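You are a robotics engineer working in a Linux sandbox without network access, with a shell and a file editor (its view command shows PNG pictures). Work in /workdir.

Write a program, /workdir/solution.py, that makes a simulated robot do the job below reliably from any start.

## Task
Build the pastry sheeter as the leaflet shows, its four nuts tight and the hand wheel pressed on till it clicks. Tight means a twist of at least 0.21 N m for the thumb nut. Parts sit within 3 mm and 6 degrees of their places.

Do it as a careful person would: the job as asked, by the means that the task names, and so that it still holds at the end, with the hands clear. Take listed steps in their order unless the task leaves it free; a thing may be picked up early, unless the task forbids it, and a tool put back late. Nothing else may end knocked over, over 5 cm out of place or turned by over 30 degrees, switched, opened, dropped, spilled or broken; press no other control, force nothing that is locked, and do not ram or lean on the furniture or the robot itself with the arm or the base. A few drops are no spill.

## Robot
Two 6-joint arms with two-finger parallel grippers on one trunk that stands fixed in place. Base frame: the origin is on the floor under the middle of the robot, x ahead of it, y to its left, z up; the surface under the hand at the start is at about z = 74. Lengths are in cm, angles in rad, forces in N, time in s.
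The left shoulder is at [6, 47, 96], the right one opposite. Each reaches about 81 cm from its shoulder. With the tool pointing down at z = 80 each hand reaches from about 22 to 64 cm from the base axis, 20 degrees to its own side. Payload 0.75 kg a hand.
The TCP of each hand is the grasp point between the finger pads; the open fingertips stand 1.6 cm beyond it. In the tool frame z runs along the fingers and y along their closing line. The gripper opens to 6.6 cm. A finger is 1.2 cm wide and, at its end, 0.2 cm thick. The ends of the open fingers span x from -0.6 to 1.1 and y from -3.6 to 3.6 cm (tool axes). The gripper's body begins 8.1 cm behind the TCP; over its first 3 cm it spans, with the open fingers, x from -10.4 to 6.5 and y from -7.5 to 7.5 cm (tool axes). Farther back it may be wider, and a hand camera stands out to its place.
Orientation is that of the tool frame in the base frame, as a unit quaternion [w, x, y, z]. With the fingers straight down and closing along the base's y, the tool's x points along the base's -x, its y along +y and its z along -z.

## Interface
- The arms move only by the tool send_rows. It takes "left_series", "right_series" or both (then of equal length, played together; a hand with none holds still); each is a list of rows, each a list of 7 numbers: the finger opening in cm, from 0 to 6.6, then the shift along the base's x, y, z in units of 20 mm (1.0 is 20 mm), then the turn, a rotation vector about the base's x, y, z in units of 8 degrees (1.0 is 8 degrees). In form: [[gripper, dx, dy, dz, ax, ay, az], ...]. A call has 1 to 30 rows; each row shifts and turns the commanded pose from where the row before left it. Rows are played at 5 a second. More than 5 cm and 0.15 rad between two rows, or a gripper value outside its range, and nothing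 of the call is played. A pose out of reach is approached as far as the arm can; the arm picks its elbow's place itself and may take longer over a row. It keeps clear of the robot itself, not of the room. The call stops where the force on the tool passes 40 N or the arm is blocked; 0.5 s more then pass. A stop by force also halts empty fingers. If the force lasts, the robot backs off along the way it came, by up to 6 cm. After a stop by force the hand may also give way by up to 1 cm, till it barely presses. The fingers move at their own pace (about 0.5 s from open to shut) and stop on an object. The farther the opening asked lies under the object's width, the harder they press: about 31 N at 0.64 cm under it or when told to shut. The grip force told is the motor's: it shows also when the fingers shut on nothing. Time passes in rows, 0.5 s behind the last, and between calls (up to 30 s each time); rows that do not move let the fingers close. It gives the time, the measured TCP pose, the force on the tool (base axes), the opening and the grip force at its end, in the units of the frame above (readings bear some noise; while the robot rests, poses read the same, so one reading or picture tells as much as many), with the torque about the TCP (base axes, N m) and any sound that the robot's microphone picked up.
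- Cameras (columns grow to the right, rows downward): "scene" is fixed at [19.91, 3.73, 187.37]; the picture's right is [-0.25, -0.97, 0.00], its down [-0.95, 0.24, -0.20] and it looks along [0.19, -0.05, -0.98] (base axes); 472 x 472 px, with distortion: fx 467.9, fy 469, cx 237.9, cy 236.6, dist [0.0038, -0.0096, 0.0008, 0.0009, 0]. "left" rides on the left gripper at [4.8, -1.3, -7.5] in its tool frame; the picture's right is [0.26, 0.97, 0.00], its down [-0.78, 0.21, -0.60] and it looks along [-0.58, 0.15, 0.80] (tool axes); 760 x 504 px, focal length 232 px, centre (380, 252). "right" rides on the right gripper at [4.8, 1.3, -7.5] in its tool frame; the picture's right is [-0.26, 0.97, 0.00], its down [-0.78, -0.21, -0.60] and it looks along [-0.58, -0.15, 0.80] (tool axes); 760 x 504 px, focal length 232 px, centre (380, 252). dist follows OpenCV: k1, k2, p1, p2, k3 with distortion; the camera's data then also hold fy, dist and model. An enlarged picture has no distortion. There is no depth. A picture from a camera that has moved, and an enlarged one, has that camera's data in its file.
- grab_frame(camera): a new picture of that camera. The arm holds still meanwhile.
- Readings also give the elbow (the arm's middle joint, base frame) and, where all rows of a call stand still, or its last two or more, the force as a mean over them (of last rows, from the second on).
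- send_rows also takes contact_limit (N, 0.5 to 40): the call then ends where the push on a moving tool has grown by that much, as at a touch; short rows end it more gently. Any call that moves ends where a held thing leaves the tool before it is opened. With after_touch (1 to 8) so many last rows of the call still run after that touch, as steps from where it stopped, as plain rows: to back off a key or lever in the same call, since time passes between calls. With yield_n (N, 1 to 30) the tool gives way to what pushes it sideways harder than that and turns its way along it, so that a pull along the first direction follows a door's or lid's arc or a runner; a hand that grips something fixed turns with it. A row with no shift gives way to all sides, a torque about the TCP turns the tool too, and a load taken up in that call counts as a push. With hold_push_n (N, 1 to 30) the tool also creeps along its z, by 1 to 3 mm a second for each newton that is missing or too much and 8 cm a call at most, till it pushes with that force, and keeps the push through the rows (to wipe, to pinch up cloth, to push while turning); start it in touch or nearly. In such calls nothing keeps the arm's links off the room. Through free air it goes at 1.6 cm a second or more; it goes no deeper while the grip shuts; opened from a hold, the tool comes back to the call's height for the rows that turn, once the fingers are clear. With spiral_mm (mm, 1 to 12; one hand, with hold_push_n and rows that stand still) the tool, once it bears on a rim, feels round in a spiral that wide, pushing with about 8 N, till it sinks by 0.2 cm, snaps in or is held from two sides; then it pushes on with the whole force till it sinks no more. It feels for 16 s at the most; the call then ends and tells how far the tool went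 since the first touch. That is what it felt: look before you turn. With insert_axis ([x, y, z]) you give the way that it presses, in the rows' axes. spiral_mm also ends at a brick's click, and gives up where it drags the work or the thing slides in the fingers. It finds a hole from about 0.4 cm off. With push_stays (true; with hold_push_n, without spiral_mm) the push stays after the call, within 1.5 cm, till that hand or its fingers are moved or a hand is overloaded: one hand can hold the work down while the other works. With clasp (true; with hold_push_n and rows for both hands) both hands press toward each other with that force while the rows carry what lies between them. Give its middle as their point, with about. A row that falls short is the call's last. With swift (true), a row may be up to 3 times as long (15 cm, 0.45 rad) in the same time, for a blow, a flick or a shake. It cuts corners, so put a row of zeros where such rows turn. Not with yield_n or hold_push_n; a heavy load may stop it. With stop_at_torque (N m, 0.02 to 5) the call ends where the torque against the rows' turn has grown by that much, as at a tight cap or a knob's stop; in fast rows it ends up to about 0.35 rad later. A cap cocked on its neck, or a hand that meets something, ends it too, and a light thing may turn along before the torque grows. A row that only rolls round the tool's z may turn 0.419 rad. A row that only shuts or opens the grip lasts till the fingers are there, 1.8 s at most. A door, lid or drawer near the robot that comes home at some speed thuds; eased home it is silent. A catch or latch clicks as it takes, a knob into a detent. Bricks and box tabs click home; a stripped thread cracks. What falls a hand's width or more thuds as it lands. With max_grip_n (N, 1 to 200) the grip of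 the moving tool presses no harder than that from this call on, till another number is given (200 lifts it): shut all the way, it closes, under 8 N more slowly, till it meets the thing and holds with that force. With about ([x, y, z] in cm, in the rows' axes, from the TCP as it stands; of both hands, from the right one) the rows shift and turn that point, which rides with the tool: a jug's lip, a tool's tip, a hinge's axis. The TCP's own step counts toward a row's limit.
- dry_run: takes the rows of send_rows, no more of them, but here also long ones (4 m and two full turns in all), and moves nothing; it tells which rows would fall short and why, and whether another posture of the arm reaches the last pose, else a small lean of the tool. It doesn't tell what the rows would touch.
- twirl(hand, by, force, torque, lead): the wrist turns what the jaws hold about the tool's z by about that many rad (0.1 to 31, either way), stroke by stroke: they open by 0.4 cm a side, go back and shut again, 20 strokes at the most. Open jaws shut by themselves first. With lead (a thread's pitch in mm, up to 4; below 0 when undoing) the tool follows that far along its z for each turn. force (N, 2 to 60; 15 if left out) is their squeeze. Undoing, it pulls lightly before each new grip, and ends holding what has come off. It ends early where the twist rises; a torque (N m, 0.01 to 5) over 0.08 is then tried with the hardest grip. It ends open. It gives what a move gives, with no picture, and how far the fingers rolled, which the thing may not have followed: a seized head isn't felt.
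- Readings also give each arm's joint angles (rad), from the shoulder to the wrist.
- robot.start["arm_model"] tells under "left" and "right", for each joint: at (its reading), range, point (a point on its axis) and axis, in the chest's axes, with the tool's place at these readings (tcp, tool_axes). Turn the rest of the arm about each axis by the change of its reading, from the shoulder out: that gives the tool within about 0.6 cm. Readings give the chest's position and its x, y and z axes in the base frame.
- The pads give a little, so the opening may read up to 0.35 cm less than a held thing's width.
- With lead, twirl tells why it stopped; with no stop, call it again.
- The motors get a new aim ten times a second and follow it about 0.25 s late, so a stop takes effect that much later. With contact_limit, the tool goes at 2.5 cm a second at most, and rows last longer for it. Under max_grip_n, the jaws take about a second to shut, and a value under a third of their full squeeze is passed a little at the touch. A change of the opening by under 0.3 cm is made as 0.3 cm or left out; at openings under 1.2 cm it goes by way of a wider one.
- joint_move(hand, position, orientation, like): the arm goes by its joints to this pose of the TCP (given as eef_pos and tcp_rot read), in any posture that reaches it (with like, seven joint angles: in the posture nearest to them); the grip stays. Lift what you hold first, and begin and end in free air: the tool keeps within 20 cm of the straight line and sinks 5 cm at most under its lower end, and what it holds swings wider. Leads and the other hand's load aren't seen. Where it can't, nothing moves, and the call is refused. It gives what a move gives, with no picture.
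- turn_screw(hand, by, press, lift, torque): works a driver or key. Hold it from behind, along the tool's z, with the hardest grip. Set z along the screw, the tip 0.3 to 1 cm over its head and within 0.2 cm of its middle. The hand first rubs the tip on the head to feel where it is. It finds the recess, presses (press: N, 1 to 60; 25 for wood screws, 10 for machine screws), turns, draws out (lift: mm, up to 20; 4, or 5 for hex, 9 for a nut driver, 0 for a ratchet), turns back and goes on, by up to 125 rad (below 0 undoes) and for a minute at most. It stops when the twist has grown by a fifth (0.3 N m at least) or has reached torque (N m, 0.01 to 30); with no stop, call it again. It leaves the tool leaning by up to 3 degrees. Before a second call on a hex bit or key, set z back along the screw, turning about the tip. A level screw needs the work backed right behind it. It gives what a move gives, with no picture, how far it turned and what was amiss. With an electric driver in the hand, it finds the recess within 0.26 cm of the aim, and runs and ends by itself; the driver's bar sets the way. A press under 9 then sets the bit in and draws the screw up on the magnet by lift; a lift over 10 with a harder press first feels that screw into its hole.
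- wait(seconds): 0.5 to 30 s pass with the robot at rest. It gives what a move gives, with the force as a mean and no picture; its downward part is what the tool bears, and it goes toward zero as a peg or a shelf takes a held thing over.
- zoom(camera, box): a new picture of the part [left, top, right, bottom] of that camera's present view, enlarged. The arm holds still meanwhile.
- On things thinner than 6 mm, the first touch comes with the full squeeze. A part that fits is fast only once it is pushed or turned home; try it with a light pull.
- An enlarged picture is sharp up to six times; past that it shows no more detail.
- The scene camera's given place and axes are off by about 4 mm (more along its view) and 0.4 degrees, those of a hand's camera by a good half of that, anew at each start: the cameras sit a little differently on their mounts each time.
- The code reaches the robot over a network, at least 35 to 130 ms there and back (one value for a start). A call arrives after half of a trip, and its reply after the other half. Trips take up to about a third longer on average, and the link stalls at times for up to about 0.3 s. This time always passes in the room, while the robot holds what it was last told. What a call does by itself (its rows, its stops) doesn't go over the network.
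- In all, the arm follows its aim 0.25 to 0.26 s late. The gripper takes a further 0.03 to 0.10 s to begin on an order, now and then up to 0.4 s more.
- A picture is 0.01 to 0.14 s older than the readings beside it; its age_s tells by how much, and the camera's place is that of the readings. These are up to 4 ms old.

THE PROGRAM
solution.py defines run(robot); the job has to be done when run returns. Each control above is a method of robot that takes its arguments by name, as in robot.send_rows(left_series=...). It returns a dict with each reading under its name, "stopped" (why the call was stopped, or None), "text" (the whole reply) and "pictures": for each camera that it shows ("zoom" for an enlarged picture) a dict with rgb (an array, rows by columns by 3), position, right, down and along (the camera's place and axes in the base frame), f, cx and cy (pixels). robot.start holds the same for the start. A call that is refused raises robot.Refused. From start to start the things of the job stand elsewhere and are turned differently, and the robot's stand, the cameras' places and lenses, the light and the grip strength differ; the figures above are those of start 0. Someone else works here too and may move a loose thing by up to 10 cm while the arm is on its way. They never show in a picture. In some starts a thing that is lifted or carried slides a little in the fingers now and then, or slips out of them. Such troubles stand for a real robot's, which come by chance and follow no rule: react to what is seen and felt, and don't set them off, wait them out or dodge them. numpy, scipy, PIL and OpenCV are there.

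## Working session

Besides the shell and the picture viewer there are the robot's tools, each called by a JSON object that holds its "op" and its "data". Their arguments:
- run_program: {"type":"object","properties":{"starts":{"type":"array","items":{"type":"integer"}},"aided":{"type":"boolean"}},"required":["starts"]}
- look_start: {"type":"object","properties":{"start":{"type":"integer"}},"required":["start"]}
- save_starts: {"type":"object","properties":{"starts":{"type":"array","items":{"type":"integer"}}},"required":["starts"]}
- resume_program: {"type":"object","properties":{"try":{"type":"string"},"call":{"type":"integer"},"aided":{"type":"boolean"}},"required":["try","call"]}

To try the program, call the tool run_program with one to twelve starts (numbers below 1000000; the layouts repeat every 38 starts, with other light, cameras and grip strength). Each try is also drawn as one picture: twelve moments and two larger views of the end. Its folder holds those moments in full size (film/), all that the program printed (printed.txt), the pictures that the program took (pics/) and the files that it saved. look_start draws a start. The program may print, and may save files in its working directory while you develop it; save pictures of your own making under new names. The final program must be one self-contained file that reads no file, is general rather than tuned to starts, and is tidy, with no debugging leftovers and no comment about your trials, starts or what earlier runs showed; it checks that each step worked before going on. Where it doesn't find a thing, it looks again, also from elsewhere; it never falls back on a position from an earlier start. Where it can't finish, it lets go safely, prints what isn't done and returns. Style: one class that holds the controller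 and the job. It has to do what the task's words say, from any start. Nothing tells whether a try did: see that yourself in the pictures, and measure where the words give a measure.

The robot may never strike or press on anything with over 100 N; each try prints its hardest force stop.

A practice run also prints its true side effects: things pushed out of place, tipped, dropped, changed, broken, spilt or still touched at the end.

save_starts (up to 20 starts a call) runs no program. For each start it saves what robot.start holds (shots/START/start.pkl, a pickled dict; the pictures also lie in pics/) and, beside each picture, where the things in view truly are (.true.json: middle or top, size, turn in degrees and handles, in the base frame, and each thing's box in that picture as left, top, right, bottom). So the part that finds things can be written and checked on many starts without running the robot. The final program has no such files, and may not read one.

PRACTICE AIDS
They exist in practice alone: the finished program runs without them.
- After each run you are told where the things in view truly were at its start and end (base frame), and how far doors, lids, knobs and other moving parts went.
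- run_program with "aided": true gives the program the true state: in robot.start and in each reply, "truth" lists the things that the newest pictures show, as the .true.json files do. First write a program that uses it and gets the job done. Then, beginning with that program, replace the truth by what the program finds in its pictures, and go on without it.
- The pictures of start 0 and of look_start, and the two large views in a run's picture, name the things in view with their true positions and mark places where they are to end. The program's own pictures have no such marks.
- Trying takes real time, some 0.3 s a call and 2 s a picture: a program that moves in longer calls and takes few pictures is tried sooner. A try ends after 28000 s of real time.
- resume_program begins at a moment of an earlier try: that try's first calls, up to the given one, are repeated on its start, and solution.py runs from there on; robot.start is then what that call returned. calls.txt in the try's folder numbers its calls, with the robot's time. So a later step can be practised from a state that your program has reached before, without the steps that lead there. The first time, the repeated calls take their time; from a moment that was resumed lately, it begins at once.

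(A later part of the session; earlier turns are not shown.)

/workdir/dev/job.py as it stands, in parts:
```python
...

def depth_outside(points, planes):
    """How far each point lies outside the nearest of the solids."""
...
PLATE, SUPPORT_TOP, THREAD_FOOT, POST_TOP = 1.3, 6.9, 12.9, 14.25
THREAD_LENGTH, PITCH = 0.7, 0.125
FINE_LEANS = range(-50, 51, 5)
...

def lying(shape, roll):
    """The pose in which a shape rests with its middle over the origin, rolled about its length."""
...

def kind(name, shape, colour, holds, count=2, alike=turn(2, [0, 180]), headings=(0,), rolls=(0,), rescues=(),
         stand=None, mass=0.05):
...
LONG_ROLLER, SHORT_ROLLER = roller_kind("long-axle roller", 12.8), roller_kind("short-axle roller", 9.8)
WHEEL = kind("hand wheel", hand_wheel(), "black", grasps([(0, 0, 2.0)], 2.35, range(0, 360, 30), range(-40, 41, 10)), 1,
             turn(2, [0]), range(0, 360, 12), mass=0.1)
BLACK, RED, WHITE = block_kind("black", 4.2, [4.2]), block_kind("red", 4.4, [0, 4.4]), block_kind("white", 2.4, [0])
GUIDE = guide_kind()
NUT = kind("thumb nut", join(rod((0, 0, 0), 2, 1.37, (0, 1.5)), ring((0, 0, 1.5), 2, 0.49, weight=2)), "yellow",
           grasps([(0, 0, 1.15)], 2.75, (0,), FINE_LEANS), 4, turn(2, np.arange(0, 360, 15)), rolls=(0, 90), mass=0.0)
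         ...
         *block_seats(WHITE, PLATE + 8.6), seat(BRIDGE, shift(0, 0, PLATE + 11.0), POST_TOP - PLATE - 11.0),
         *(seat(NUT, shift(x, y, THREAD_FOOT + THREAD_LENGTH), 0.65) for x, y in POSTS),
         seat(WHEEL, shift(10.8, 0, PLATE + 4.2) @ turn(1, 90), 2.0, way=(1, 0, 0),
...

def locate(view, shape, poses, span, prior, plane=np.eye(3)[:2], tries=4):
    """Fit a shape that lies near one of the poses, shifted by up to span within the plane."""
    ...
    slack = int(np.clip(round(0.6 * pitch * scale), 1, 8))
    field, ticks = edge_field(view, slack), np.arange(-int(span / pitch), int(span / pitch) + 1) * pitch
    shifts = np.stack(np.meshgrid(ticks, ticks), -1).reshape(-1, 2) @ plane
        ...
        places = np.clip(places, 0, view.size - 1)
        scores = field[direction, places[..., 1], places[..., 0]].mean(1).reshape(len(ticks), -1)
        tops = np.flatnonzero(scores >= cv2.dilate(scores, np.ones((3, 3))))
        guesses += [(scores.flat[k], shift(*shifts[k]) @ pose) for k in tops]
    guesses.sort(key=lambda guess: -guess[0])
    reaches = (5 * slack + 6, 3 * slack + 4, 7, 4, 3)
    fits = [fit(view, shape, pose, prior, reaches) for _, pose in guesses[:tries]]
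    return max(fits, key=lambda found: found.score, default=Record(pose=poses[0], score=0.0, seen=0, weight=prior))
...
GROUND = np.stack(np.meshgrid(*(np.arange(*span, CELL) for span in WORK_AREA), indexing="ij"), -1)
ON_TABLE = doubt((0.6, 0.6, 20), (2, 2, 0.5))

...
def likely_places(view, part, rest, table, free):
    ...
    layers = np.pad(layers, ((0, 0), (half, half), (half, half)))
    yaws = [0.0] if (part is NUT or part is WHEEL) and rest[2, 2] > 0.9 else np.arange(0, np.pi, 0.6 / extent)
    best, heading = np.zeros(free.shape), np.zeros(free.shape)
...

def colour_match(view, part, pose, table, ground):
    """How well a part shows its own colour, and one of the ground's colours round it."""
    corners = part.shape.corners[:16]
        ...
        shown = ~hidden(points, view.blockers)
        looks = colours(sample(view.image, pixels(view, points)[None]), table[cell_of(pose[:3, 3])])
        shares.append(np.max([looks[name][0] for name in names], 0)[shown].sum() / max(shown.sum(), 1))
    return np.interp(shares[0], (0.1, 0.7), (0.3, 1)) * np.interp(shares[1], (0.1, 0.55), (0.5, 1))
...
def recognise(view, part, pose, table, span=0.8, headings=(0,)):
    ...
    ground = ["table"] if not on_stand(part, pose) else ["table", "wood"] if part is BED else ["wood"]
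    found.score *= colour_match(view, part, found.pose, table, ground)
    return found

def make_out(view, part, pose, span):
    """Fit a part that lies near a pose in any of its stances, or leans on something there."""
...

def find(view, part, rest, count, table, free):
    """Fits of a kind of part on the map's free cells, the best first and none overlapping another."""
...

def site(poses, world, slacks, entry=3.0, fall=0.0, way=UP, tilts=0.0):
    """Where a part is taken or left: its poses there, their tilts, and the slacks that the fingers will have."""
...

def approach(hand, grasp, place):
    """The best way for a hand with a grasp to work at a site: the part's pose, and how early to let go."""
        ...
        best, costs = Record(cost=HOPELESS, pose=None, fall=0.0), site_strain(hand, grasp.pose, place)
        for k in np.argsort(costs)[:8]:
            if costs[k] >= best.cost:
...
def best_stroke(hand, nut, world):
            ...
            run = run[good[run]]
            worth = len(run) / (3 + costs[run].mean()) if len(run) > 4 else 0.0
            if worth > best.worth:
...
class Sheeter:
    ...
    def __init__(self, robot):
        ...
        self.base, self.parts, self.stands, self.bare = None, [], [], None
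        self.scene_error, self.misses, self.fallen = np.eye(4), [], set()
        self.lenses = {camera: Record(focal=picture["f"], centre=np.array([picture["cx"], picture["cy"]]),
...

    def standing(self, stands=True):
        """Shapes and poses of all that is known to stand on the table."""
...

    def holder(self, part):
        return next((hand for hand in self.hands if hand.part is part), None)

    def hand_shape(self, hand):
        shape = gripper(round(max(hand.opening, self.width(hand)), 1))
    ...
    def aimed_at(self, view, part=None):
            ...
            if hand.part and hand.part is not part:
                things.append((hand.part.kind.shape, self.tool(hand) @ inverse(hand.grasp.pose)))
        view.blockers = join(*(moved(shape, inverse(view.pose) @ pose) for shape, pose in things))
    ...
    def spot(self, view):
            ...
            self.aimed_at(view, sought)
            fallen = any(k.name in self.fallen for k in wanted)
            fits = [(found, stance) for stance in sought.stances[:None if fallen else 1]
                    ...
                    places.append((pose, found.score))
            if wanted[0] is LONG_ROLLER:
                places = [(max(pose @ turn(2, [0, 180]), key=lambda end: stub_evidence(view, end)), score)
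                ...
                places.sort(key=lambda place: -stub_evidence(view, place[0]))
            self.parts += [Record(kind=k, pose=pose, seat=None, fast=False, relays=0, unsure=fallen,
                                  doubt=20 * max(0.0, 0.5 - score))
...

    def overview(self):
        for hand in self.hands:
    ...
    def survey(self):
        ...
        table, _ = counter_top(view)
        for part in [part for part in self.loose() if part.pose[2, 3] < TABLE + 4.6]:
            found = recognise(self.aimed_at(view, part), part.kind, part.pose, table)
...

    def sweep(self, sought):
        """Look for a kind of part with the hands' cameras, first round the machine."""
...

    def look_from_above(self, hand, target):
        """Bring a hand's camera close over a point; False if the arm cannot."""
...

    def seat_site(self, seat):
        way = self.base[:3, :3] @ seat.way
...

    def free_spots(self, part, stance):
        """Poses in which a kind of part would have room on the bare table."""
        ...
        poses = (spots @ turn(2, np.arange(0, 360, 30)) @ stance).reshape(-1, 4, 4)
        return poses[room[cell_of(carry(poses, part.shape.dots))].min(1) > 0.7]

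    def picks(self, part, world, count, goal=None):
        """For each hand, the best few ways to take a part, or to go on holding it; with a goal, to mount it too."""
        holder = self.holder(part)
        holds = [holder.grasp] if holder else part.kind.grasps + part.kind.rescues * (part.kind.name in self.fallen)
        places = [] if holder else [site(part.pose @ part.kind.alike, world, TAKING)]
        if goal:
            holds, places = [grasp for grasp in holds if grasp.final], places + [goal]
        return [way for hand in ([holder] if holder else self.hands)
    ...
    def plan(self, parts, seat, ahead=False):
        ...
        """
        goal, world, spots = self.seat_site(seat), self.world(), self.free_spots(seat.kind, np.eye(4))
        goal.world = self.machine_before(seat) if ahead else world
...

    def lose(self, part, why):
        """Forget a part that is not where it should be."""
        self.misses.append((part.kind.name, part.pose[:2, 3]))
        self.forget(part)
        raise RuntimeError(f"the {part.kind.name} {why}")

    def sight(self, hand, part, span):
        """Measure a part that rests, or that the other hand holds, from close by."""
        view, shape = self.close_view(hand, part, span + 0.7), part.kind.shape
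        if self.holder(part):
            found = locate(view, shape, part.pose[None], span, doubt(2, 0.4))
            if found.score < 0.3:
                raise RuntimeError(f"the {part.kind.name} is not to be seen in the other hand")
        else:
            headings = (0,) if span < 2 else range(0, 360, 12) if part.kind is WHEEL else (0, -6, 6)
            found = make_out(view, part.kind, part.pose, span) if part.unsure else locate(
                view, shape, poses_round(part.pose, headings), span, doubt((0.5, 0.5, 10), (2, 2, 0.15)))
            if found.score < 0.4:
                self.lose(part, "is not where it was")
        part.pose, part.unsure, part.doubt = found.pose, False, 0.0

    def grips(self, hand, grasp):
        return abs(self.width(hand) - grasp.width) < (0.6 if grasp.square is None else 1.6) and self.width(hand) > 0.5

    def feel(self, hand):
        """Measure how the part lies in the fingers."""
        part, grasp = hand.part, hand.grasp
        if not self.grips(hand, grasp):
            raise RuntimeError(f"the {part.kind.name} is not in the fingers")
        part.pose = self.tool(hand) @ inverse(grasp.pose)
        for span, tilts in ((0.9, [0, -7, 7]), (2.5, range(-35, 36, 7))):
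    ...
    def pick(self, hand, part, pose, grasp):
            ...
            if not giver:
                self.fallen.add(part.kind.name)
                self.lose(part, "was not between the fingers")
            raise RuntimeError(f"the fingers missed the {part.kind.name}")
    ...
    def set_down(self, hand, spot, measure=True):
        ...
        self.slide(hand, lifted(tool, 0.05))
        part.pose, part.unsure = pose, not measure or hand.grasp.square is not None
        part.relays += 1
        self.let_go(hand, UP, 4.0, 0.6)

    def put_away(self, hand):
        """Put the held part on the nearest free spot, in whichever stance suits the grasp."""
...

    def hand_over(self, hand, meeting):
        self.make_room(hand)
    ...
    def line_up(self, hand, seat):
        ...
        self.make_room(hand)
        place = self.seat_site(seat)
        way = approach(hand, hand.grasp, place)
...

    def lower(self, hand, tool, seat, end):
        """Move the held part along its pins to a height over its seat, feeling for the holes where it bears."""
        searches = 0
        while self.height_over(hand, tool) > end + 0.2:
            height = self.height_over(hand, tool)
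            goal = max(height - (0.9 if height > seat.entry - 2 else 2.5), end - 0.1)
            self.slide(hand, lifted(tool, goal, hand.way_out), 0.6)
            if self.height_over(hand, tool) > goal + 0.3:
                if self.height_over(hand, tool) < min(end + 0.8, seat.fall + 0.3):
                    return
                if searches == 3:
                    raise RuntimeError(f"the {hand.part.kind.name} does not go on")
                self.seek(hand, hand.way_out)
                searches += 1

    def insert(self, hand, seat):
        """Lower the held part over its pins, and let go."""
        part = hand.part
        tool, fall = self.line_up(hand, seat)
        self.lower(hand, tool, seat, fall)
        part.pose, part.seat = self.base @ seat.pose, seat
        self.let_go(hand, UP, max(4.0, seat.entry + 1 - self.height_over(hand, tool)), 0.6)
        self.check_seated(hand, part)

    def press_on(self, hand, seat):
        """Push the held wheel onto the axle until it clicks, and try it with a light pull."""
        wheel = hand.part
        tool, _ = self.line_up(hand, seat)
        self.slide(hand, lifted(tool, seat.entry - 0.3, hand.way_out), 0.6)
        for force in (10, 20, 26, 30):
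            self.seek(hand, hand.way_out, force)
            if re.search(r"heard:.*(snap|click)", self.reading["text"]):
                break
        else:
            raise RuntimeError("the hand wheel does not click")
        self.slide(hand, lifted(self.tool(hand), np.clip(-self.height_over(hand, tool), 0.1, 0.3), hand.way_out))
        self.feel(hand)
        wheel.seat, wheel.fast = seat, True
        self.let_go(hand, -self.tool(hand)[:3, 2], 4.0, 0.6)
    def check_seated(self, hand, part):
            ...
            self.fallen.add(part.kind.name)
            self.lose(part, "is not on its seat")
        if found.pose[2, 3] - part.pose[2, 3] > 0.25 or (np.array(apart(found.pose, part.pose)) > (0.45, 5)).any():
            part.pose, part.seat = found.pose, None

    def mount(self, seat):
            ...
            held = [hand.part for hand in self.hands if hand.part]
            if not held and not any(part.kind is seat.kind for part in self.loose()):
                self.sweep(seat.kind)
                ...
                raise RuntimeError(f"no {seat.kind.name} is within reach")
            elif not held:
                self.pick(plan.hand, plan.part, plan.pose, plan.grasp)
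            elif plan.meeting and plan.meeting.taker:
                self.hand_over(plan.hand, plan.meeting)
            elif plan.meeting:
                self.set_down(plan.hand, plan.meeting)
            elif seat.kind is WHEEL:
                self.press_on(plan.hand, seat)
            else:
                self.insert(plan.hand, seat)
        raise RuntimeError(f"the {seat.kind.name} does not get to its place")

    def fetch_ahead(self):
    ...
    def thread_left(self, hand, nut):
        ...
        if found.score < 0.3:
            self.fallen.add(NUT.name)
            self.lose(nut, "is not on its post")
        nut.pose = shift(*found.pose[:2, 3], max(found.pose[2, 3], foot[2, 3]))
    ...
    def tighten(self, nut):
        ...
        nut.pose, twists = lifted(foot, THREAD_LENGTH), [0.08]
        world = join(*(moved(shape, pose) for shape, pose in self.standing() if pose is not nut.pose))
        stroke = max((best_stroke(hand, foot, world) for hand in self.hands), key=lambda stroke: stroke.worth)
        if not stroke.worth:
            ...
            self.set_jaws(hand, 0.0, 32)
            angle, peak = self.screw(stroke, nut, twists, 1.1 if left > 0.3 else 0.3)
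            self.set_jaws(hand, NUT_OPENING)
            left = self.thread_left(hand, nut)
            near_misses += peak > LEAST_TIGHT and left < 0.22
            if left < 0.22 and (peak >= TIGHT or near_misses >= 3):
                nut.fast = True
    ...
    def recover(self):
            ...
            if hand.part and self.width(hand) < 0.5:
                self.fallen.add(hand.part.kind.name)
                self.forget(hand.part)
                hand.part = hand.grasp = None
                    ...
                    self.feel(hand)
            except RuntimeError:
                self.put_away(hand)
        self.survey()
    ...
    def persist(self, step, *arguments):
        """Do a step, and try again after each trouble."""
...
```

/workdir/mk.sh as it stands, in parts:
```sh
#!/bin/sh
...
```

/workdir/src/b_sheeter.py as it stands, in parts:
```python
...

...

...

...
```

View /workdir/pics/m.png

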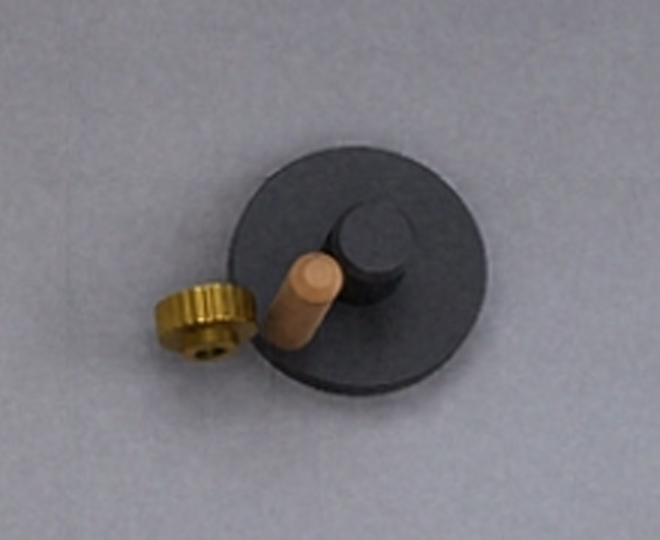

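```bash
cd /workdir; cp -r src dev/src_ctx6; export OMP_NUM_THREADS=1 OPENBLAS_NUM_THREADS=1; python3 - <<'E'
import sys; sys.path.insert(0,'/workdir/dev')
from sub import sub
sub('b_sheeter.py',
(('def lying(','def kind('),'''def thumb_nut():
    return join(rod((0, 0, 0), 2, 1.385, (0.51, 1.5), (1.365, 1.353)), ring((0, 0, 1.5), 2, 0.48, weight=2),
                rod((0, 0, 0), 2, 0.78, (0, 0.51), (None, 0), 0.3), ring((0, 0, 0), 2, 0.46))


def lying(shape, roll):
    """The pose in which a shape rests with its middle over the origin, rolled about its length."""
    corners = carry(turn(0, roll), shape.corners)
    return shift(*-corners[:16, :2].mean(0), -corners[:, 2].min()) @ turn(0, roll)


'''),
(('WHEEL = kind(','BLACK, RED'),'''WHEEL = kind("hand wheel", hand_wheel(), "black", grasps([(0, 0, 2.0)], 2.35, range(0, 360, 30), range(-40, 41, 10)), 1,
             turn(2, [0]), range(0, 360, 12), (0, 180), mass=0.1,
             rescues=[grasp for stance in turn(0, 90) @ turn(2, np.arange(-225, 46, 30))
                      for grasp in grasps([(0, -0.39, 2.8)], 0.78, leans=(-30, 0, 30), stance=stance, final=False)])
'''),
(('NUT = kind(','KINDS ='),'''NUT = kind("thumb nut", thumb_nut(), "yellow", grasps([(0, 0, 1.1)], 2.75, (0,), FINE_LEANS), 4,
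           turn(2, np.arange(0, 360, 15)), rolls=(0, 90, 180), mass=0.0,
           rescues=grasps([(0, 0, 1.0)], 2.75, (0,), range(60, 301, 15), final=False))
'''),
('THREAD_LENGTH, PITCH = 0.7, 0.125','THREAD_LENGTH, PITCH = 0.75, 0.125'),
('THREAD_LENGTH), 0.65)','THREAD_LENGTH), 0.6)'))

sub('a_geometry.py',
('def depth_outside(','''def filled(shape):
    """Points along a shape's edges and across its middle."""
    return np.r_[shape.dots, shape.dots * (1, 0.33, 1)]


def depth_outside('''))

sub('c_vision.py',
(('def locate(','    field, ticks'),'''def fits_near(view, shape, poses, span, prior, plane=np.eye(3)[:2], tries=4, pitch=0.15):
    """Fits of a shape that lies near one of the poses, shifted by up to span within the plane."""
    scale = view.focal / length(view.pose[:3, 3] - poses[0][:3, 3])
    pitch = max(pitch, 3 / scale, span / 20)
    slack = int(np.clip(round(0.6 * pitch * scale), 1, 10))
'''),
('''field[direction, places[..., 1], places[..., 0]].mean(1).reshape(len(ticks), -1)
''','''field[direction, places[..., 1], places[..., 0]].mean(1).reshape(len(ticks), -1)
        scores *= credit(shape, len(edges.points))
'''),
(('    fits = [fit(view, shape, pose, prior, reaches)','# ----'),'''    return ([fit(view, shape, pose, prior, reaches) for _, pose in guesses[:tries]]
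            or [Record(pose=poses[0], score=0.0, seen=0, weight=prior)])


def locate(*arguments, **options):
    return max(fits_near(*arguments, **options), key=lambda found: found.score)


'''),
('def fits_near(','''def credit(shape, seen):
    """How much a match counts when only so many of a shape's edge points are seen."""
    return np.interp(seen / len(shape.points), (0.05, 0.35), (0.4, 1))


def fits_near('''),
('def colour_match(view, part, pose, table, ground):','def colour_match(view, part, pose, tone, ground):'),
('''ground's colours round it."""''','''ground's colours round it; tone is the table's."""'''),
('table[cell_of(pose[:3, 3])])\n','tone)\n'),
('colour_match(view, part, found.pose, table, ground)','colour_match(view, part, found.pose, table[cell_of(pose[:3, 3])], ground)'),
('and rest[2, 2] > 0.9 else','and abs(rest[2, 2]) > 0.9 else'),
(('def make_out(','def find('),'''def height_map(world):
    heights = np.full(GROUND.shape[:2], TABLE, np.float32)
    for corners in sorted(world.corners.reshape(-1, 16, 3), key=lambda corners: corners[:, 2].max()):
        cv2.fillConvexPoly(heights, cv2.convexHull(np.int32(np.c_[cell_of(corners)[::-1]])), corners[:, 2].max())
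    return heights


def resting_poses(part, centre, radius, heights):
    """Poses round a point in which a part would lie on, or lean against, whatever stands there."""
    ticks = np.arange(-radius, radius + 0.1, 1.5)
    spots = centre[:2] + [spot for spot in product(ticks, ticks) if length(spot) < radius + 1]
    rolls, pitches = np.mgrid[-48:49:8, -48:49:8].reshape(2, -1)
    middle, poses = part.shape.corners[:16].mean(0), []
    for stance, heading in product(part.stances[bool(part.stand):], range(0, 180 if len(part.alike) == 2 else 360, 12)):
        leaning = turn(2, heading) @ turn(1, pitches) @ turn(0, rolls) @ frame(stance[:3, :3]) @ shift(*-middle)
        dots = carry(leaning, filled(part.shape)[::2])
        for spot in spots:
            levels = (heights[cell_of(dots[..., :2] + spot)] - dots[..., 2]).max(1)
            lowest = np.argmin(levels + 0.008 * np.hypot(rolls, pitches))
            poses.append(shift(*spot, levels[lowest]) @ leaning[lowest])
    return poses


def make_out(view, part, centre, radius, world):
    """Fit a part that has come to rest near a point, in any stance and on anything."""
    heights, image = height_map(world), from_above(view, TABLE)
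    bare = image[image.any(-1) & (heights == TABLE)]
    fits = fits_near(view, part.shape, resting_poses(part, centre, radius, heights), 0.85, ANYHOW, tries=24, pitch=0.4)
    for found in fits:
        match = colour_match(view, part, found.pose, np.median(bare, 0), ["steel", "wood", "green"]) if len(bare) else 1
        found.score *= credit(part.shape, found.seen) * np.sqrt(match)
    return max(fits, key=lambda found: found.score)


'''),
('ON_TABLE = doubt((0.6, 0.6, 20), (2, 2, 0.5))','ON_TABLE, LEVEL, ANYHOW = doubt((0.6, 0.6, 20), (2, 2, 0.5)), doubt((0.5, 0.5, 10), (2, 2, 0.15)), doubt(8, 0.6)'))

sub('d_planning.py',
(('def site(','def approach('),'''def site(poses, world, slacks, entry=3.0, fall=0.0, way=UP, tilts=0.0, costs=0.0, final=False):
    """Where a part is taken or left: its poses there, their tilts and costs, and the fingers' slacks."""
    return Record(poses=poses, world=world, slacks=slacks, entry=entry, fall=fall, way=way, known={}, final=final,
                  tilts=tilts + np.zeros(len(poses)), costs=costs + tilts / 2)


def site_strain(hand, grasp_poses, place):
    tools = place.poses @ grasp_poses[..., None, :, :]
    return np.maximum(strain(hand, tools), strain(hand, lifted(tools, place.entry + 1, place.way))) + place.costs


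'''),
('np.argsort(costs)[:8]','np.argsort(costs)[:8 + len(costs) // 12]'),
('len(run) / (3 + costs[run].mean())','len(run) / (3 + costs[run].mean() + abs(lean) / 8)'))

sub('e_motion.py',
('self.scene_error, self.misses, self.fallen = np.eye(4), [], set()','self.scene_error, self.misses, self.lost = np.eye(4), [], {}'),
(('    def standing(','    def holder('),'''    def standing(self, stands=True, without=()):
        """Shapes and poses of all that is known to stand on the table."""
        things = [(part.kind.shape, part.pose) for part in self.parts
                  if not self.holder(part) and all(part is not other for other in without)]
        return things + self.stands * stands + ([] if self.base is None else [(BASE.shape, self.base)])

    def world(self, hand=None, without=()):
        """All that stands in the way; for a given hand, the other hand does too."""
        others = [(self.hand_shape(other), self.tool(other)) for other in self.hands if hand and other is not hand]
        return join(sketch(), *(moved(*thing) for thing in self.standing(without=without) + others))

'''))

sub('f_looking.py',
(('            fallen = any(','            if wanted[0] is LONG'),'''            stray, places = any(k.name in self.lost for k in wanted), []
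            misses = [place for name, place in self.misses if name in [k.name for k in alike]]
            fits = [(upright(found.pose @ inverse(stance), TABLE) @ stance,
                     found.score - 0.15 * sum(length(found.pose[:2, 3] - place) < 2 for place in misses))
                    for stance in sought.stances[:None if stray else 1]
                    for found in find(view, sought, shift(0, 0, TABLE) @ stance, len(wanted) + 2, table, free)]
            for pose, score in sorted(fits, key=lambda both: -both[1]):
                if len(places) < len(wanted) and all(length(pose[:2, 3] - other[:2, 3]) > 2 for other, _ in places):
                    places.append((pose, score))
'''),
(('            self.parts += [Record(','    def overview('),'''            for k, (pose, score) in zip(wanted, places):
                self.note(k, pose, score, stray)

    def note(self, part, pose, score, stray):
        """Add a part to the known ones.  A stray one may lie in any way, and is to be looked at closely."""
        self.parts.append(Record(kind=part, pose=pose, seat=None, fast=False, relays=0, stray=stray, unsure=stray,
                                 doubt=20 * max(0.0, 0.5 - score)))

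'''),
('for part in [part for part in self.loose() if part.pose[2, 3] < TABLE + 4.6]:','for part in [part for part in self.loose() if part.unsure or not part.stray]:'),
(('    def sweep(','    def look_from_above('),'''    def search(self, sought):
        """If a part of a kind is missing or doubtful, look for it with the hands' cameras, from where it was lost."""
        doubtful = [part for part in self.loose() if part.kind is sought and part.doubt > 2][:1]
        for part in doubtful:
            self.forget(part)
        if sum(part.kind is sought for part in self.parts) == sought.count:
            return
        origin = self.lost.get(sought.name, self.base[:2, 3])
        grid = sorted(product((26, 41, 56), range(-54, 52, 15)), key=lambda place: length(place - origin))
        for rank, place in product((0, 1), [part.pose[:2, 3] for part in doubtful] + [origin] + grid):
            target, half = np.r_[place, TABLE + 2], 10 + sought.shape.bounds[0, 3]
            hand = sorted(self.hands, key=lambda hand: length(target - SHOULDER[hand.side]))[rank]
            if self.look_from_above(hand, target):
                view = self.aimed_at(self.hand_view(hand, target + rectangle((-half, half), (-half, half), 0)), sought)
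                found = make_out(view, sought, target, 9.0, self.world())
                if found.score > 0.5:
                    return self.note(sought, found.pose, found.score, True)
        raise LookupError(f"a {sought.name} is nowhere to be seen")

'''))

sub('g_choosing.py',
(('    def seat_site(','    def free_spots('),'''    def seat_site(self, seat, world):
        way = self.base[:3, :3] @ seat.way
        return site(self.base @ seat.poses, world, LEAVING, seat.entry, seat.fall, way, seat.tilts, final=True)

'''),
('''carry(poses, part.shape.dots))].min(1) > 0.7]
''','''carry(poses, filled(part.shape)))].min(1) > 0.7]

    def resting_site(self, part):
        """Free places on the table for a kind of part; the more upright and the more central, the better."""
        poses = []
        for stance in part.stances[bool(part.stand):]:
            spots = self.free_spots(part, stance)
            cramped = np.maximum(24 - length(spots[:, :2, 3] - self.base[:2, 3], axis=1), 0)
            for y in (-28, 0, 28):
                poses += list(spots[np.argsort(length(spots[:, :2, 3] - (33, y), axis=1) + 2 * cramped)[:24]])
        if not poses:
            raise RuntimeError(f"there is no room for the {part.name}")
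        poses = np.array(poses)
        costs = np.abs(poses[:, 1, 3]) / 8 + 8 * (1 - (poses[:, None] @ part.alike)[..., 2, 2].max(1))
        return site(poses, self.world(), LEAVING, fall=1.5, costs=costs)
'''),
('part.kind.rescues * (part.kind.name in self.fallen)','part.kind.rescues * part.stray'),
('[grasp for grasp in holds if grasp.final], places','[grasp for grasp in holds if grasp.final or not goal.final], places'),
('with a goal, to mount it too','with a goal, to leave it there'),
(('        goal, world, spots =','        later ='),'''        goal = self.seat_site(seat, self.machine_before(seat) if ahead else self.world(without=parts))
        world, spots = self.world(), self.free_spots(seat.kind, np.eye(4))
'''))

sub('h_job.py',
(('    def lose(','    def grips('),'''    def lose(self, part, why):
        """Forget a part that is not where it should be."""
        self.misses.append((part.kind.name, part.pose[:2, 3]))
        if not part.unsure or part.kind.name not in self.lost:
            self.lost[part.kind.name] = part.pose[:2, 3]
        self.forget(part)
        raise RuntimeError(f"the {part.kind.name} {why}")

    def sight(self, hand, part, span):
        """Measure a part that rests, or that the other hand holds, from close by."""
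        view, shape = self.close_view(hand, part, span + 0.7), part.kind.shape
        if self.holder(part):
            found = locate(view, shape, part.pose[None], span, doubt(2, 0.4))
            if found.score < 0.3:
                raise RuntimeError(f"the {part.kind.name} is not to be seen in the other hand")
        else:
            headings = (0,) if span < 2 else range(0, 360, 12) if part.kind is WHEEL else (0, -6, 6)
            found = locate(view, shape, poses_round(part.pose, headings), span, ANYHOW if part.stray else LEVEL)
            if span > 2 and (part.unsure or found.score < 0.48):
                other = make_out(view, part.kind, carry(part.pose, shape.bounds[:1, :3])[0], 3.0,
                                 self.world(without=[part]))
                if other.score > max(found.score + 0.04, 0.48):
                    found, part.stray = other, True
            if found.score < 0.4:
                self.lose(part, "is not where it was")
        part.pose = min(found.pose @ part.kind.alike, key=lambda pose: apart(pose, part.pose)[1])
        part.unsure, part.doubt = False, 0.0

'''),
('''                self.fallen.add(part.kind.name)
                self.lose(part, "was not''','''                self.lose(part, "was not'''),
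('''        part.pose, part.unsure = pose, not measure or hand.grasp.square is not None
''','''        part.pose, part.unsure = pose, not (measure and hand.grasp.final)
        part.stray = part.unsure or pose[2, 2] < 0.9
'''),
(('    def put_away(','    def hand_over('),'''    def put_away(self, hand, measure=True):
        """Put the held part on the table, as upright as its grasp allows."""
        way = approach(hand, hand.grasp, self.resting_site(hand.part.kind))
        if way.pose is None:
            raise RuntimeError(f"the {hand.part.kind.name} cannot be put down")
        self.set_down(hand, way, measure)

'''),
('place = self.seat_site(seat)','place = self.seat_site(seat, self.world())'),
(('    def lower(','    def press_on('),'''    def lower(self, hand, tool, seat, end):
        """Move the held part along its pins to a height over its seat, feeling for the holes where it bears.

        A part that had to be felt in, or that is small enough to give way in the fingers, is then looked at.
        """
        part, seated, searches = hand.part, tool @ inverse(hand.grasp.pose), 0
        while self.height_over(hand, tool) > end + 0.2:
            height = self.height_over(hand, tool)
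            goal = max(height - (0.9 if height > seat.entry - 2 else 2.5), end - 0.1)
            self.slide(hand, lifted(tool, goal), 0.6)
            if self.height_over(hand, tool) > goal + 0.3:
                if self.height_over(hand, tool) < min(end + 0.8, seat.fall + 0.3):
                    break
                if searches == 3:
                    raise RuntimeError(f"the {part.kind.name} does not go on")
                self.seek(hand, UP)
                searches += 1
        if searches or part.kind is NUT:
            self.feel(hand)
            miss = step_between(seated, part.pose)
            if length(miss[3:5]) > (0.25 if part.kind is NUT else 0.45) or miss[5] > max(seat.entry - 0.25, 0.35):
                raise RuntimeError(f"the {part.kind.name} has missed its pins")

    def insert(self, hand, seat):
        """Lower the held part over its pins, and let go.  If it slips out just there, it may still be seated."""
        part, pose = hand.part, self.base @ seat.pose
        try:
            tool, fall = self.line_up(hand, seat)
            self.lower(hand, tool, seat, fall)
        except RuntimeError:
            if self.width(hand) > 0.5 or length((self.held_pose(hand) - pose)[:2, 3]) > 0.7:
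                raise
        rise = max(4.0, seat.entry + 1 + (pose - self.held_pose(hand))[2, 3])
        part.pose, part.seat = pose, seat
        self.let_go(hand, UP, rise, 0.6)
        self.check_seated(hand, part)

'''),
('''            self.fallen.add(part.kind.name)
            self.lose(part, "is not on its seat")''','''            self.lose(part, "is not on its seat")'''),
('part.pose, part.seat = found.pose, None','part.pose, part.seat, part.stray = found.pose, None, True'),
('''            self.fallen.add(NUT.name)
''',''),
('part.pose = self.tool(hand) @ inverse(grasp.pose)','part.pose = self.held_pose(hand)'),
(('            if not held and not any(','            elif not held:'),'''            if not held:
                self.search(seat.kind)
            parts = [part for part in self.loose() if part.kind is seat.kind]
            parts = held or [part for part in parts if part.stray] or parts
            plan = self.plan(parts, seat) if parts[0].kind is seat.kind else None
            if plan is None and not held and parts[0].relays < 5:
                plan = least(self.picks(parts[0], self.world(), 1, self.resting_site(seat.kind)))
            if plan is None and held:
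                self.put_away(self.holder(held[0]))
            elif plan is None:
                self.lose(parts[0], "is out of reach")
'''),
('1.1 if left > 0.3 else 0.3','1.1 if left > 0.36 else 0.4'),
('LEAST_TIGHT and left < 0.22','LEAST_TIGHT and left < 0.28'),
('if left < 0.22 and','if left < 0.28 and'),
('''        world = join(*(moved(shape, pose) for shape, pose in self.standing() if pose is not nut.pose))
''','''        world = self.world(without=[nut])
'''),
('                self.fallen.add(hand.part.kind.name)\n','                self.lost[hand.part.kind.name] = self.held_pose(hand)[:2, 3]\n'),
('''            except RuntimeError:
                self.put_away(hand)''','''            except RuntimeError:
                self.put_away(hand, measure=False)'''),
('for attempt in range(7)','for attempt in range(10)'))
sub('e_motion.py',('    def hand_shape(','''    def held_pose(self, hand):
        return self.tool(hand) @ inverse(hand.grasp.pose)

    def hand_shape('''))
sub('f_looking.py',('self.tool(hand) @ inverse(hand.grasp.pose)','self.held_pose(hand)'))
E
./mk.sh; grep -n "fallen\b" dev/job.py; cat dev/mock.py
```

```text
355:    stance is the one in which it is laid out; rescues are further grasps for when it has fallen.
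1469:            """What the next grasp costs at the seat; one that only stands a fallen part up need not get there."""
from tplan import *
import job
job.joint_play=lambda *a:(np.zeros(6),np.zeros(6))
def nm(k): return k.name[:2]+k.name.split()[-1][:2]
def desc(g):
    z=g.pose[:3,2]; return '%+.1f/%+.0f%s'%(carry(g.pose,PAD[None])[0,0],np.degrees(np.arcsin(np.clip(z[0] if abs(z[1])<.05 else np.hypot(*z[:2]),-1,1))),('*' if abs(g.pose[0,1])>.7 else '')+('' if g.final else '~'))
class Mock(Sheeter):
    def joints(s,h): return h.aim.copy()
    def width(s,h): return h.grasp.width if h.part else h.opening
    def send(s,h,aims,**k):
        A=np.array(aims); d=joints_for(h.side,tool_at(h.side,A))[1]; s.dmax=max(s.dmax,d.max()); s.calls+=(len(A)+29)//30; s.rows+=len(A)
        if (A<JOINT_LIMITS[0]-.25).any() or (A>JOINT_LIMITS[1]+.12).any(): s.out.append('LIM%s'%np.flatnonzero(((A<JOINT_LIMITS[0]-.25)|(A>JOINT_LIMITS[1]+.12)).any(0)))
        h.aim=A[-1]
    def seek(s,h,way,force=6): s.reading={'text':'heard: snap'}
    def grips(s,*a): return True
    def sight(s,h,part,span): part.unsure=False
    def feel(s,h):
        g=h.grasp
        if g.square is not None and SQUARE: h.grasp=Record(**{**vars(g),'pose':g.square})
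        h.grasp.cost=0.0; h.part.pose=s.tool(h)@inverse(h.grasp.pose)
    def sight_base(s,*a): return Record(pose=s.base,score=1,seen=200)
    def check_seated(s,*a): pass
    def survey(s):
        for h in s.hands: s.park(h)
    def sweep(s,k): pass
    def take_command(s,*a): pass
    def pick(s,h,part,pose,g):
        s.out.append('%s%s%s'%('>A' if s.holder(part) else '',h.side[0],desc(g))); super().pick(h,part,pose,g)
    def set_down(s,h,spot,*a,**k): s.out.append('>T(%.0f,%.0f)'%tuple(spot.pose[:2,3])); super().set_down(h,spot,*a,**k)
    def line_up(s,h,seat):
        t,f=super().line_up(h,seat); z=(t@inverse(h.grasp.pose))[:3,2]@(s.base@seat.pose)[:3,2]
        if z<.999 and (seat.kind is BED or seat.kind is GUIDE): s.out.append('tilt%.0f'%np.degrees(np.arccos(z)))
        return t,f
    def plan(s,*a,**k):
        p=super().plan(*a,**k)
        if p: s.cost=max(s.cost,p.cost)
        return p
    def tighten(s,nut):
        foot=shift(*nut.pose[:2,3],TABLE+THREAD_FOOT); world=join(*(moved(sh,T) for sh,T in s.standing() if T is not nut.pose))
        st=max((best_stroke(h,foot,world) for h in s.hands),key=lambda x:x.worth)
        if not st.worth: raise RuntimeError('no stroke')
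        lean=np.degrees(np.arccos(-st.grasp[2,2]))
        if lean>15 or st.arc<1: s.out.append('STROKE%.0f/%.1f'%(lean,st.arc)); s.cost=max(s.cost,15)
        nut.fast=True
SQUARE=True
def make(n):
    S=load(n%100); rng=np.random.default_rng(n); S.__class__=Mock
    for h in S.hands:
        h.offsets=np.radians(rng.normal(size=6)*(.4,.4,.4,2.3,2.3,2.3))*(n>=100); h.aim=S.posture(h,S.parking(h))
    for p in S.parts: p.fast=False; p.relays=0
    small=[p for p in S.parts if p.kind.stand is None and p.kind is not BRIDGE]
    kinds=[k for k in (NUT,WHEEL,GUIDE,BLACK,RED,WHITE) for _ in range(k.count-sum(p.kind is k for p in S.parts))]
    if n>=100:
        for i in rng.choice(len(small),4,replace=False): S.forget(small[i]); kinds.append(small[i].kind)
    for k in kinds:
        P=S.free_spots(k,np.eye(4)); d=np.min([length((P[:,:3,3]-x)[:,:2],axis=1) for x in SHOULDER.values()],0)
        P=P[(d<69)&(P[:,0,3]>25)&(P[:,1,3]<S.base[1,3]+20)&(P[:,1,3]>S.base[1,3]-45)]
        S.parts.append(Record(kind=k,pose=P[rng.integers(len(P))]@turn(2,rng.uniform(-5,5)),seat=None,doubt=0.0,unsure=False,fast=False,relays=0))
    S.calls=S.rows=0; return S
def step(S,name,f,*a):
    S.out=[]; S.cost=0; S.dmax=0; t=time.time(); ok=True
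    try: f(*a)
    except RuntimeError as e:
        S.out.append('FAIL '+str(e)[:40]); ok=False
        for h in S.hands: h.part=h.grasp=None; h.aim=S.posture(h,S.parking(h))
    t=time.time()-t
    if not ok or S.cost>SHOW or S.dmax>59.3 or t>15 or any(x.startswith('LIM') for x in S.out): S.lines.append('%s c%.0f %s%s%s'%(name,S.cost,' '.join(S.out[:7]+S.out[7:][-1:]),' d%.1f'%S.dmax if S.dmax>58.9 else '',' %.0fs'%t if t>8 else ''))
    return ok
import os
SHOW=float(os.environ.get('SHOW',18))
def simulate(n):
    S=make(n); S.lines=[]; t0=time.time(); good=step(S,'ahead',S.fetch_ahead)
    for i,seat in enumerate(SEATS):
        if not step(S,'%d%s'%(i,nm(seat.kind)),S.complete,seat):
            good=False; p=S.part_on(seat) or next(p for p in S.parts if p.kind is seat.kind and not p.seat); p.seat=seat; p.pose=S.base@seat.pose
    return '%d %s %.0fs: %s'%(n,'ok' if good else 'BAD',time.time()-t0,' | '.join(S.lines))
if __name__=='__main__':
    from multiprocessing import Pool
    cv2.setNumThreads(1)
    ns=[n for a in sys.argv[1:] for n in (range(int(a.split('-')[0]),int(a.split('-')[-1])+1))]
    with Pool(2) as P:
        for l in P.imap(simulate,ns): print(l,flush=True)
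```

```bash
cd /workdir; export OMP_NUM_THREADS=1 OPENBLAS_NUM_THREADS=1; sed -i 's/part.kind.rescues \* part.stray/(part.kind.rescues if part.stray else [])/' src/g_choosing.py; ./mk.sh
cd dev; FALL=0.5 SHOW=60 timeout 570 python3 mock.py 0-3 2>&1 | sed 's/ | /\n   /g' | cut -c1-150
```

```text
0 BAD 32s: 3dogu@r90(59,-12) c14 r+0.0/+60* >Al+0.0/-10
   6loro@r0(28,8) c7 l+0.0/+20
   7rebl@r90(27,-11) c20 r+1.6/+90~ >Al-3.2/+50
   12brpl@r0(43,-36) c6 r-1.2/+30
   13thnu@r90(32,-7) c15 r+0.0/-50 STROKE20/2.4
   17hawh@r180(51,-36) c0 FAIL is out of reach (51,-36)
1 BAD 111s: 0dobe@r0(65,9) c0 FAIL is out of reach (65,9)
   1dobe c0 FAIL is out of reach (65,9)
   2dogu@r90(46,4) c15 l+0.0/+90* >Ar+0.0/-10
   3dogu@r90(65,-16) c0 FAIL is out of reach (65,-16)
   4blbl@r90(60,-33) c0 r+1.6/+90~ >T(31,-8 r90) r+1.6/+90~ >T(31,-8 r90) r+1.6/+90~ >T(31,-8 r90) r+1.6/+90~ FAIL the black block does not get to its
   5blbl@r90(30,-21) c23 l-3.0/+90~ >Ar+0.0/+25
   7rebl@r90(28,-20) c0 r-1.6/+90~ >T(31,-1 r90) l+1.6/+90~ >T(31,-1 r90) l+1.6/+90~ >T(31,-1 r90) l+1.6/+90~ FAIL the red block does not get to its p
   8rebl@r90(49,3) c12 l+3.0/+90~ >Ar+0.0/-25 LIM[5]
   10whbl@r90(32,-41) c12 r+1.6/+90~ >T(30,0 r90) l-3.0/+90~ >Ar-3.2/+10 11s
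   11whbl@r90(34,-39) c13 r+1.6/+90~ >Al+3.2/-45
   14thnu@r90(31,-9) c0 r+0.0/-45~ >T(30,-29 r180) FAIL is out of reach (30,-29)
   15thnu@r180(63,-26) c0 FAIL is out of reach (30,-29)
   16thnu@r180(60,-28) c0 FAIL is out of reach (60,-28)
2 BAD 66s: 0dobe c19 l+6.0/-20 >Ar+0.0/-30 36s
   1dobe@r0(67,32) c7 l+0.0/-30
   5blbl@r180(60,-34) c22 r-1.6/+20~ >Al+0.0/+25
   6loro@r0(55,30) c10 l-1.5/+20
   8rebl@r90(34,-34) c12 r-3.0/+90~ >Al+0.0/-25
   9shro@r0(57,33) c2 l+0.0/-20
   16thnu@r180(23,-21) c0 FAIL is out of reach (23,-21)
3 BAD 36s: 1dobe@r0(59,-4) c0 FAIL is out of reach (59,-4)
   2dogu@r90(51,45) c38 l+0.0/+50*
   3dogu@r90(61,-30) c14 r+0.0/+60* tilt8
   8rebl@r90(25,-25) c11 r-3.0/+90~ >Al+0.0/-20
   10whbl@r90(27,-37) c14 r-1.6/+90~ >Al+3.2/-50
   12brpl@r0(41,-24) c4 r-1.2/+20
   14thnu@r90(29,19) c0 FAIL is out of reach (29,19)
   15thnu@r90(59,47) c7 l+0.0/-45
   16thnu c0 FAIL is out of reach (29,19)
```

```bash
cd /workdir; export OMP_NUM_THREADS=1 OPENBLAS_NUM_THREADS=1; python3 - <<'E'
import sys; sys.path.insert(0,'/workdir/dev')
from sub import sub
sub('b_sheeter.py',
(('def grasps(','def fingertip_level('),'''def thumb_nut():
    return join(rod((0, 0, 0), 2, 1.385, (0.51, 1.5), (1.365, 1.353)), ring((0, 0, 1.5), 2, 0.48, weight=2),
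                rod((0, 0, 0), 2, 0.78, (0, 0.51), (None, 0), 0.3), ring((0, 0, 0), 2, 0.46))


def grasps(points, width, yaws=(0, 180), leans=range(-50, 51, 10), heft=0.1):
    """Tool poses in a part's frame that put the pads on the points, leaning about the closing line."""
    return [Record(pose=shift(*point) @ turn(2, yaw) @ turn(1, lean) @ FINGERS_DOWN @ shift(*-PAD), width=width,
                   cost=heft * point[0] ** 2, square=None, final=True, sink=0.0)
            for point, yaw, lean in product(points, yaws, leans)]


'''),
(('def thumb_nut():\n    return join(rod((0, 0, 0), 2, 1.385, (0.51, 1.5), (1.365, 1.353)), ring((0, 0, 1.5), 2, 0.48, weight=2),\n                rod((0, 0, 0), 2, 0.78, (0, 0.51), (None, 0), 0.3), ring((0, 0, 0), 2, 0.46))\n\n\ndef lying(','def roller_kind('),'''def lying(shape, roll, pitch=0):
    """The pose in which a shape rests with its middle over the origin, rolled about its length or stood on end."""
    turned = turn(1, pitch) @ turn(0, roll)
    corners = carry(turned, shape.corners)
    return shift(*-corners[:16, :2].mean(0), -corners[:, 2].min()) @ turned


def fallen(stance, holds):
    """Grasps, given for a part as it lies in a stance, that only serve to stand it up again."""
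    back = inverse(stance)
    return [Record(**{**vars(grasp), "pose": back @ grasp.pose, "final": False,
                      "square": None if grasp.square is None else back @ grasp.square}) for grasp in holds]


def kind(name, shape, colour, holds, count=2, alike=turn(2, [0, 180]), headings=(0,), rests=((0,),), rescues=(),
         stand=None, mass=0.05):
    """A kind of part.

    alike are the turns that leave it the same, and headings those that leave only its outline the same.  Its first
    stance is the one in which it is laid out; rescues are further grasps for when it has fallen.
    """
    stances = [shift(0, 0, -stand.corners[:, 2].min())] if stand else []
    return Record(name=name, shape=shape, colour=colour, grasps=holds, count=count, alike=alike, headings=headings,
                  stances=stances + [lying(shape, *rest) for rest in rests], rescues=list(rescues), stand=stand,
                  mass=mass)


def block_kind(colour, height, grooves):
    shape = bearing_block(height, grooves)
    points = [(x, 0, height - 1.0) for x in (-3.2, -1.6, 0, 1.6, 3.2)]
    holds = grasps(points, 2.0, leans=FINE_LEANS) + askew(grasps(points[1:4:2], 2.0))
    across = grasps([(x, 0, 1.3) for x in (-3, -1.6, 1.6, 3)], height)
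    across += askew(grasps([(0, 0, 1.3)], height), (-14, 0, 14), (-14, 0, 14))
    rests = [(0,), (90,), (0, 90)] + [(-90,), (180,)] * (len(grooves) == 1)
    return kind(colour + " block", shape, colour, holds, rests=rests,
                rescues=fallen(lying(shape, 90), across) + fallen(lying(shape, 180), holds))


'''),
('5.8, leans=range(-30, 31, 10), heft=0.5)','5.8, heft=0.5)'),
(('    return kind("dough guide"','BASE = kind'),'''    across = grasps([(0, 0, 1.15)], 1.8)
    rescues = across + askew(across) + grasps([(0, -0.35, 1.15)], 5.4, (90, 270))
    return kind("dough guide", shape, "yellow", holds, rests=[(0,), (90,)], rescues=fallen(lying(shape, 90), rescues))


def wheel_kind():
    rescues = [grasp for stance in turn(0, 90) @ turn(2, np.arange(-225, 46, 30))
               for grasp in fallen(stance, grasps([(0, -0.39, 2.8)], 0.78, leans=(-30, 0, 30)))]
    return kind("hand wheel", hand_wheel(), "black", grasps([(0, 0, 2.0)], 2.35, range(0, 360, 30), range(-40, 41, 10)),
                1, turn(2, [0]), range(0, 360, 12), [(0,), (180,)], rescues, mass=0.1)


def nut_kind():
    shape, holds = thumb_nut(), grasps([(0, 0, 1.15)], 2.75, (0,), FINE_LEANS)
    rescues = fallen(lying(shape, 180), holds) + fallen(lying(shape, 0, 90), grasps([(0, 0, 1.4)], 2.75))
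    return kind("thumb nut", shape, "yellow", holds, 4, turn(2, np.arange(0, 360, 15)), rests=[(0,), (90,), (180,)],
                rescues=rescues, mass=0.0)


'''),
(('BED = bed_kind()','KINDS ='),'''BED, GUIDE, WHEEL, NUT = bed_kind(), guide_kind(), wheel_kind(), nut_kind()
LONG_ROLLER, SHORT_ROLLER = roller_kind("long-axle roller", 12.8), roller_kind("short-axle roller", 9.8)
BLACK, RED, WHITE = block_kind("black", 4.2, [4.2]), block_kind("red", 4.4, [0, 4.4]), block_kind("white", 2.4, [0])
'''))
sub('g_choosing.py',
(('    def resting_site(','    def picks('),'''    def resting_site(self, part, closing=(0, 1, 0)):
        """Free places on the table for a kind of part; the more central and the nearer to upright, the better.

        Of the poses that look alike, it has the two that keep the fingers' closing line the most level.
        """
        poses, costs = [], []
        for stance in part.stances[bool(part.stand):]:
            spots, same = self.free_spots(part, stance), stance @ part.alike
            turns = part.alike[np.argsort(np.abs(same[:, 2, :3] @ closing))[:2]]
            cramped = np.maximum(24 - length(spots[:, :2, 3] - self.base[:2, 3], axis=1), 0)
            for y in (-28, 0, 28):
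                near = spots[np.argsort(length(spots[:, :2, 3] - (35, y), axis=1) + 2 * cramped)[:24]]
                poses += list((near[:, None] @ turns).reshape(-1, 4, 4))
                cost = abs(y) / 10 + 15 * (1 - stance[2, 2]) - 10 * np.abs(same[:, 2, 0]).max()
                costs += [cost] * (len(poses) - len(costs))
        if not poses:
            raise RuntimeError(f"there is no room for the {part.name}")
        return site(np.array(poses), self.world(), LEAVING, fall=1.5, costs=np.array(costs))

'''))
sub('h_job.py',('self.resting_site(hand.part.kind))','self.resting_site(hand.part.kind, hand.grasp.pose[:3, 1]))'))
sub('/workdir/dev/mock.py',("p.stray=p.unsure=True; tag","p.stray=p.unsure=True\n            if p.kind is WHEEL: p.pose=resting_poses(WHEEL,p.pose[:3,3],0,height_map(sketch()))[30+rng.integers(30)]\n            tag"))
E
./mk.sh; cd dev; FALL=0.5 SHOW=60 timeout 570 python3 mock.py 0-5 2>&1 | sed 's/ | /\n   /g' | grep -v "loro\|shro\|brpl" | cut -c1-150
```

```text
0 BAD 38s: 3dogu@r90(59,-12) c14 r+0.0/+60*~ >Al+0.0/-10
   7rebl@r90(27,-8) c7 r+0.0/-50
   13thnu@r90(31,-5) c15 r-0.0/+90~ >T(22,1 r90) l+0.0/-50 STROKE20/2.4 9s
   16thnu@r180(39,-15) c13 r-0.0/+0~ >Al+0.0/+15
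   17hawh@r180(49,-29) c0 FAIL is out of reach (49,-29)
1 BAD 96s: 0dobe@r0(65,9) c0 FAIL is out of reach (65,9)
   1dobe c0 FAIL is out of reach (65,9)
   2dogu@r90(46,4) c14 l+0.0/+90~ >Ar+0.0/+15*
   3dogu@r90(65,-16) c26 r+0.0/+76~ >T(40,-34 r90) r+0.0/+90~ >T(29,-2 r90) l+0.0/+90~ >Ar+0.0/+10* 20s
   4blbl@r90(59,-29) c13 r-3.2/+50 >T(57,-45) r+0.0/+0
   5blbl@r90(62,-46) c15 r-1.6/-40
   7rebl@r90(31,-26) c9 r-1.6/+50
   8rebl@r90(34,-34) c15 r+1.6/+90~ >Al+1.6/-50
   10whbl@r180(33,-37) c11 r-1.6/+35~ >T(32,9 r90) l-3.2/+50 >Ar-3.2/+5 22s
   11whbl@r90(35,-40) c12 r-1.6/+90~ >Al+3.2/-50
   15thnu@r90(32,-11) c15 l+0.0/-50~ >Ar+0.0/+20 STROKE30/2.0
   16thnu@r90(61,-30) c6 r-0.0/+70~ >T(31,2 r90) l-0.0/+80~ >T(30,8 r90) l+0.0/-50 13s
2 BAD 77s: 0dobe c23 l+0.0/-40 >T(65,27) l+0.0/-40 FAIL the dough bed cannot be put down 45s
   1dobe@r0(67,32) c7 l+0.0/-30
   5blbl@r90(62,-35) c20 r-3.0/+90~ >Al+0.0/-20
   8rebl@r90(28,-29) c7 r+0.0/-50
   15thnu@r180(43,9) c15 l-0.0/+15~ >Ar+0.0/+35 STROKE20/2.1
   17hawh@r180(75,-44) c0 FAIL is out of reach (75,-44)
3 ok 56s: 1dobe@r0(55,-4) c13 r-1.5/+40 >T(60,-36) r+0.0/-20
   2dogu@r90(48,45) c10 l+0.0/+90*~ >Ar+0.0/-10
   3dogu@r90(61,-30) c13 r+0.0/+90~ >Al+0.0/+10*
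   8rebl@r90(25,-26) c11 r+3.0/+90~ >Al+0.0/-15
   14thnu@r90(29,19) c6 l-0.0/+80~ >T(36,29 r90) l+0.0/-50
   15thnu@r90(28,9) c7 r-0.0/+80~ >T(24,-13 r90) r+0.0/-45 12s
4 BAD 74s: 0dobe@r0(65,25) c23 l-1.5/+50 >Ar-1.5/+20 9s
   1dobe@r0(63,19) c21 l+1.5/-40 >Ar-3.0/+20
   2dogu@r90(58,-32) c12 r+0.0/+90~ >T(29,2 r90) l+0.0/+90~ >Ar+0.0/+5* 22s
   5blbl@r90(31,-31) c20 r-3.2/+50
   10whbl@r90(31,-51) c12 r-1.6/+90~ >Al-3.2/+40
   13thnu@r180(30,-5) c14 l-0.0/-5~ >Ar+0.0/-10
   15thnu@r90(32,-16) c15 r-0.0/+80~ >T(29,2 r90) l-0.0/+90~ >T(30,2 r90) r+0.0/-45 STROKE30/1.9 10s
   17hawh@r180(67,-44) c0 FAIL is out of reach (67,-44)
5 BAD 82s: 0dobe@r0(65,16) c0 FAIL is out of reach (65,16)
   1dobe@r0(65,16) c0 FAIL is out of reach (65,16)
   2dogu@r90(62,-35) c10 r+0.0/+90~ >T(33,-1 r90) l+0.0/+90~ >Ar+0.0/+15* 11s
   4blbl@r90(58,-32) c16 r+3.0/+90~ >T(35,1 r90) l+3.0/+90~ >Ar+0.0/+10 25s
   5blbl@r90(31,-40) c16 r-3.2/+50 >T(31,-42) r+0.0/+0
   10whbl@r90(33,-50) c7 r+0.0/+88~ >T(36,8 r90) r-3.2/+40 20s
   11whbl@r180(35,-53) c21 r+3.2/-0~ >Al+3.2/-50
   13thnu@r180(28,-7) c14 l-0.0/-10~ >Ar+0.0/-15
   15thnu@r90(57,0) c0 FAIL is out of reach (57,0)
   16thnu@r90(57,2) c0 FAIL is out of reach (57,2)
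```

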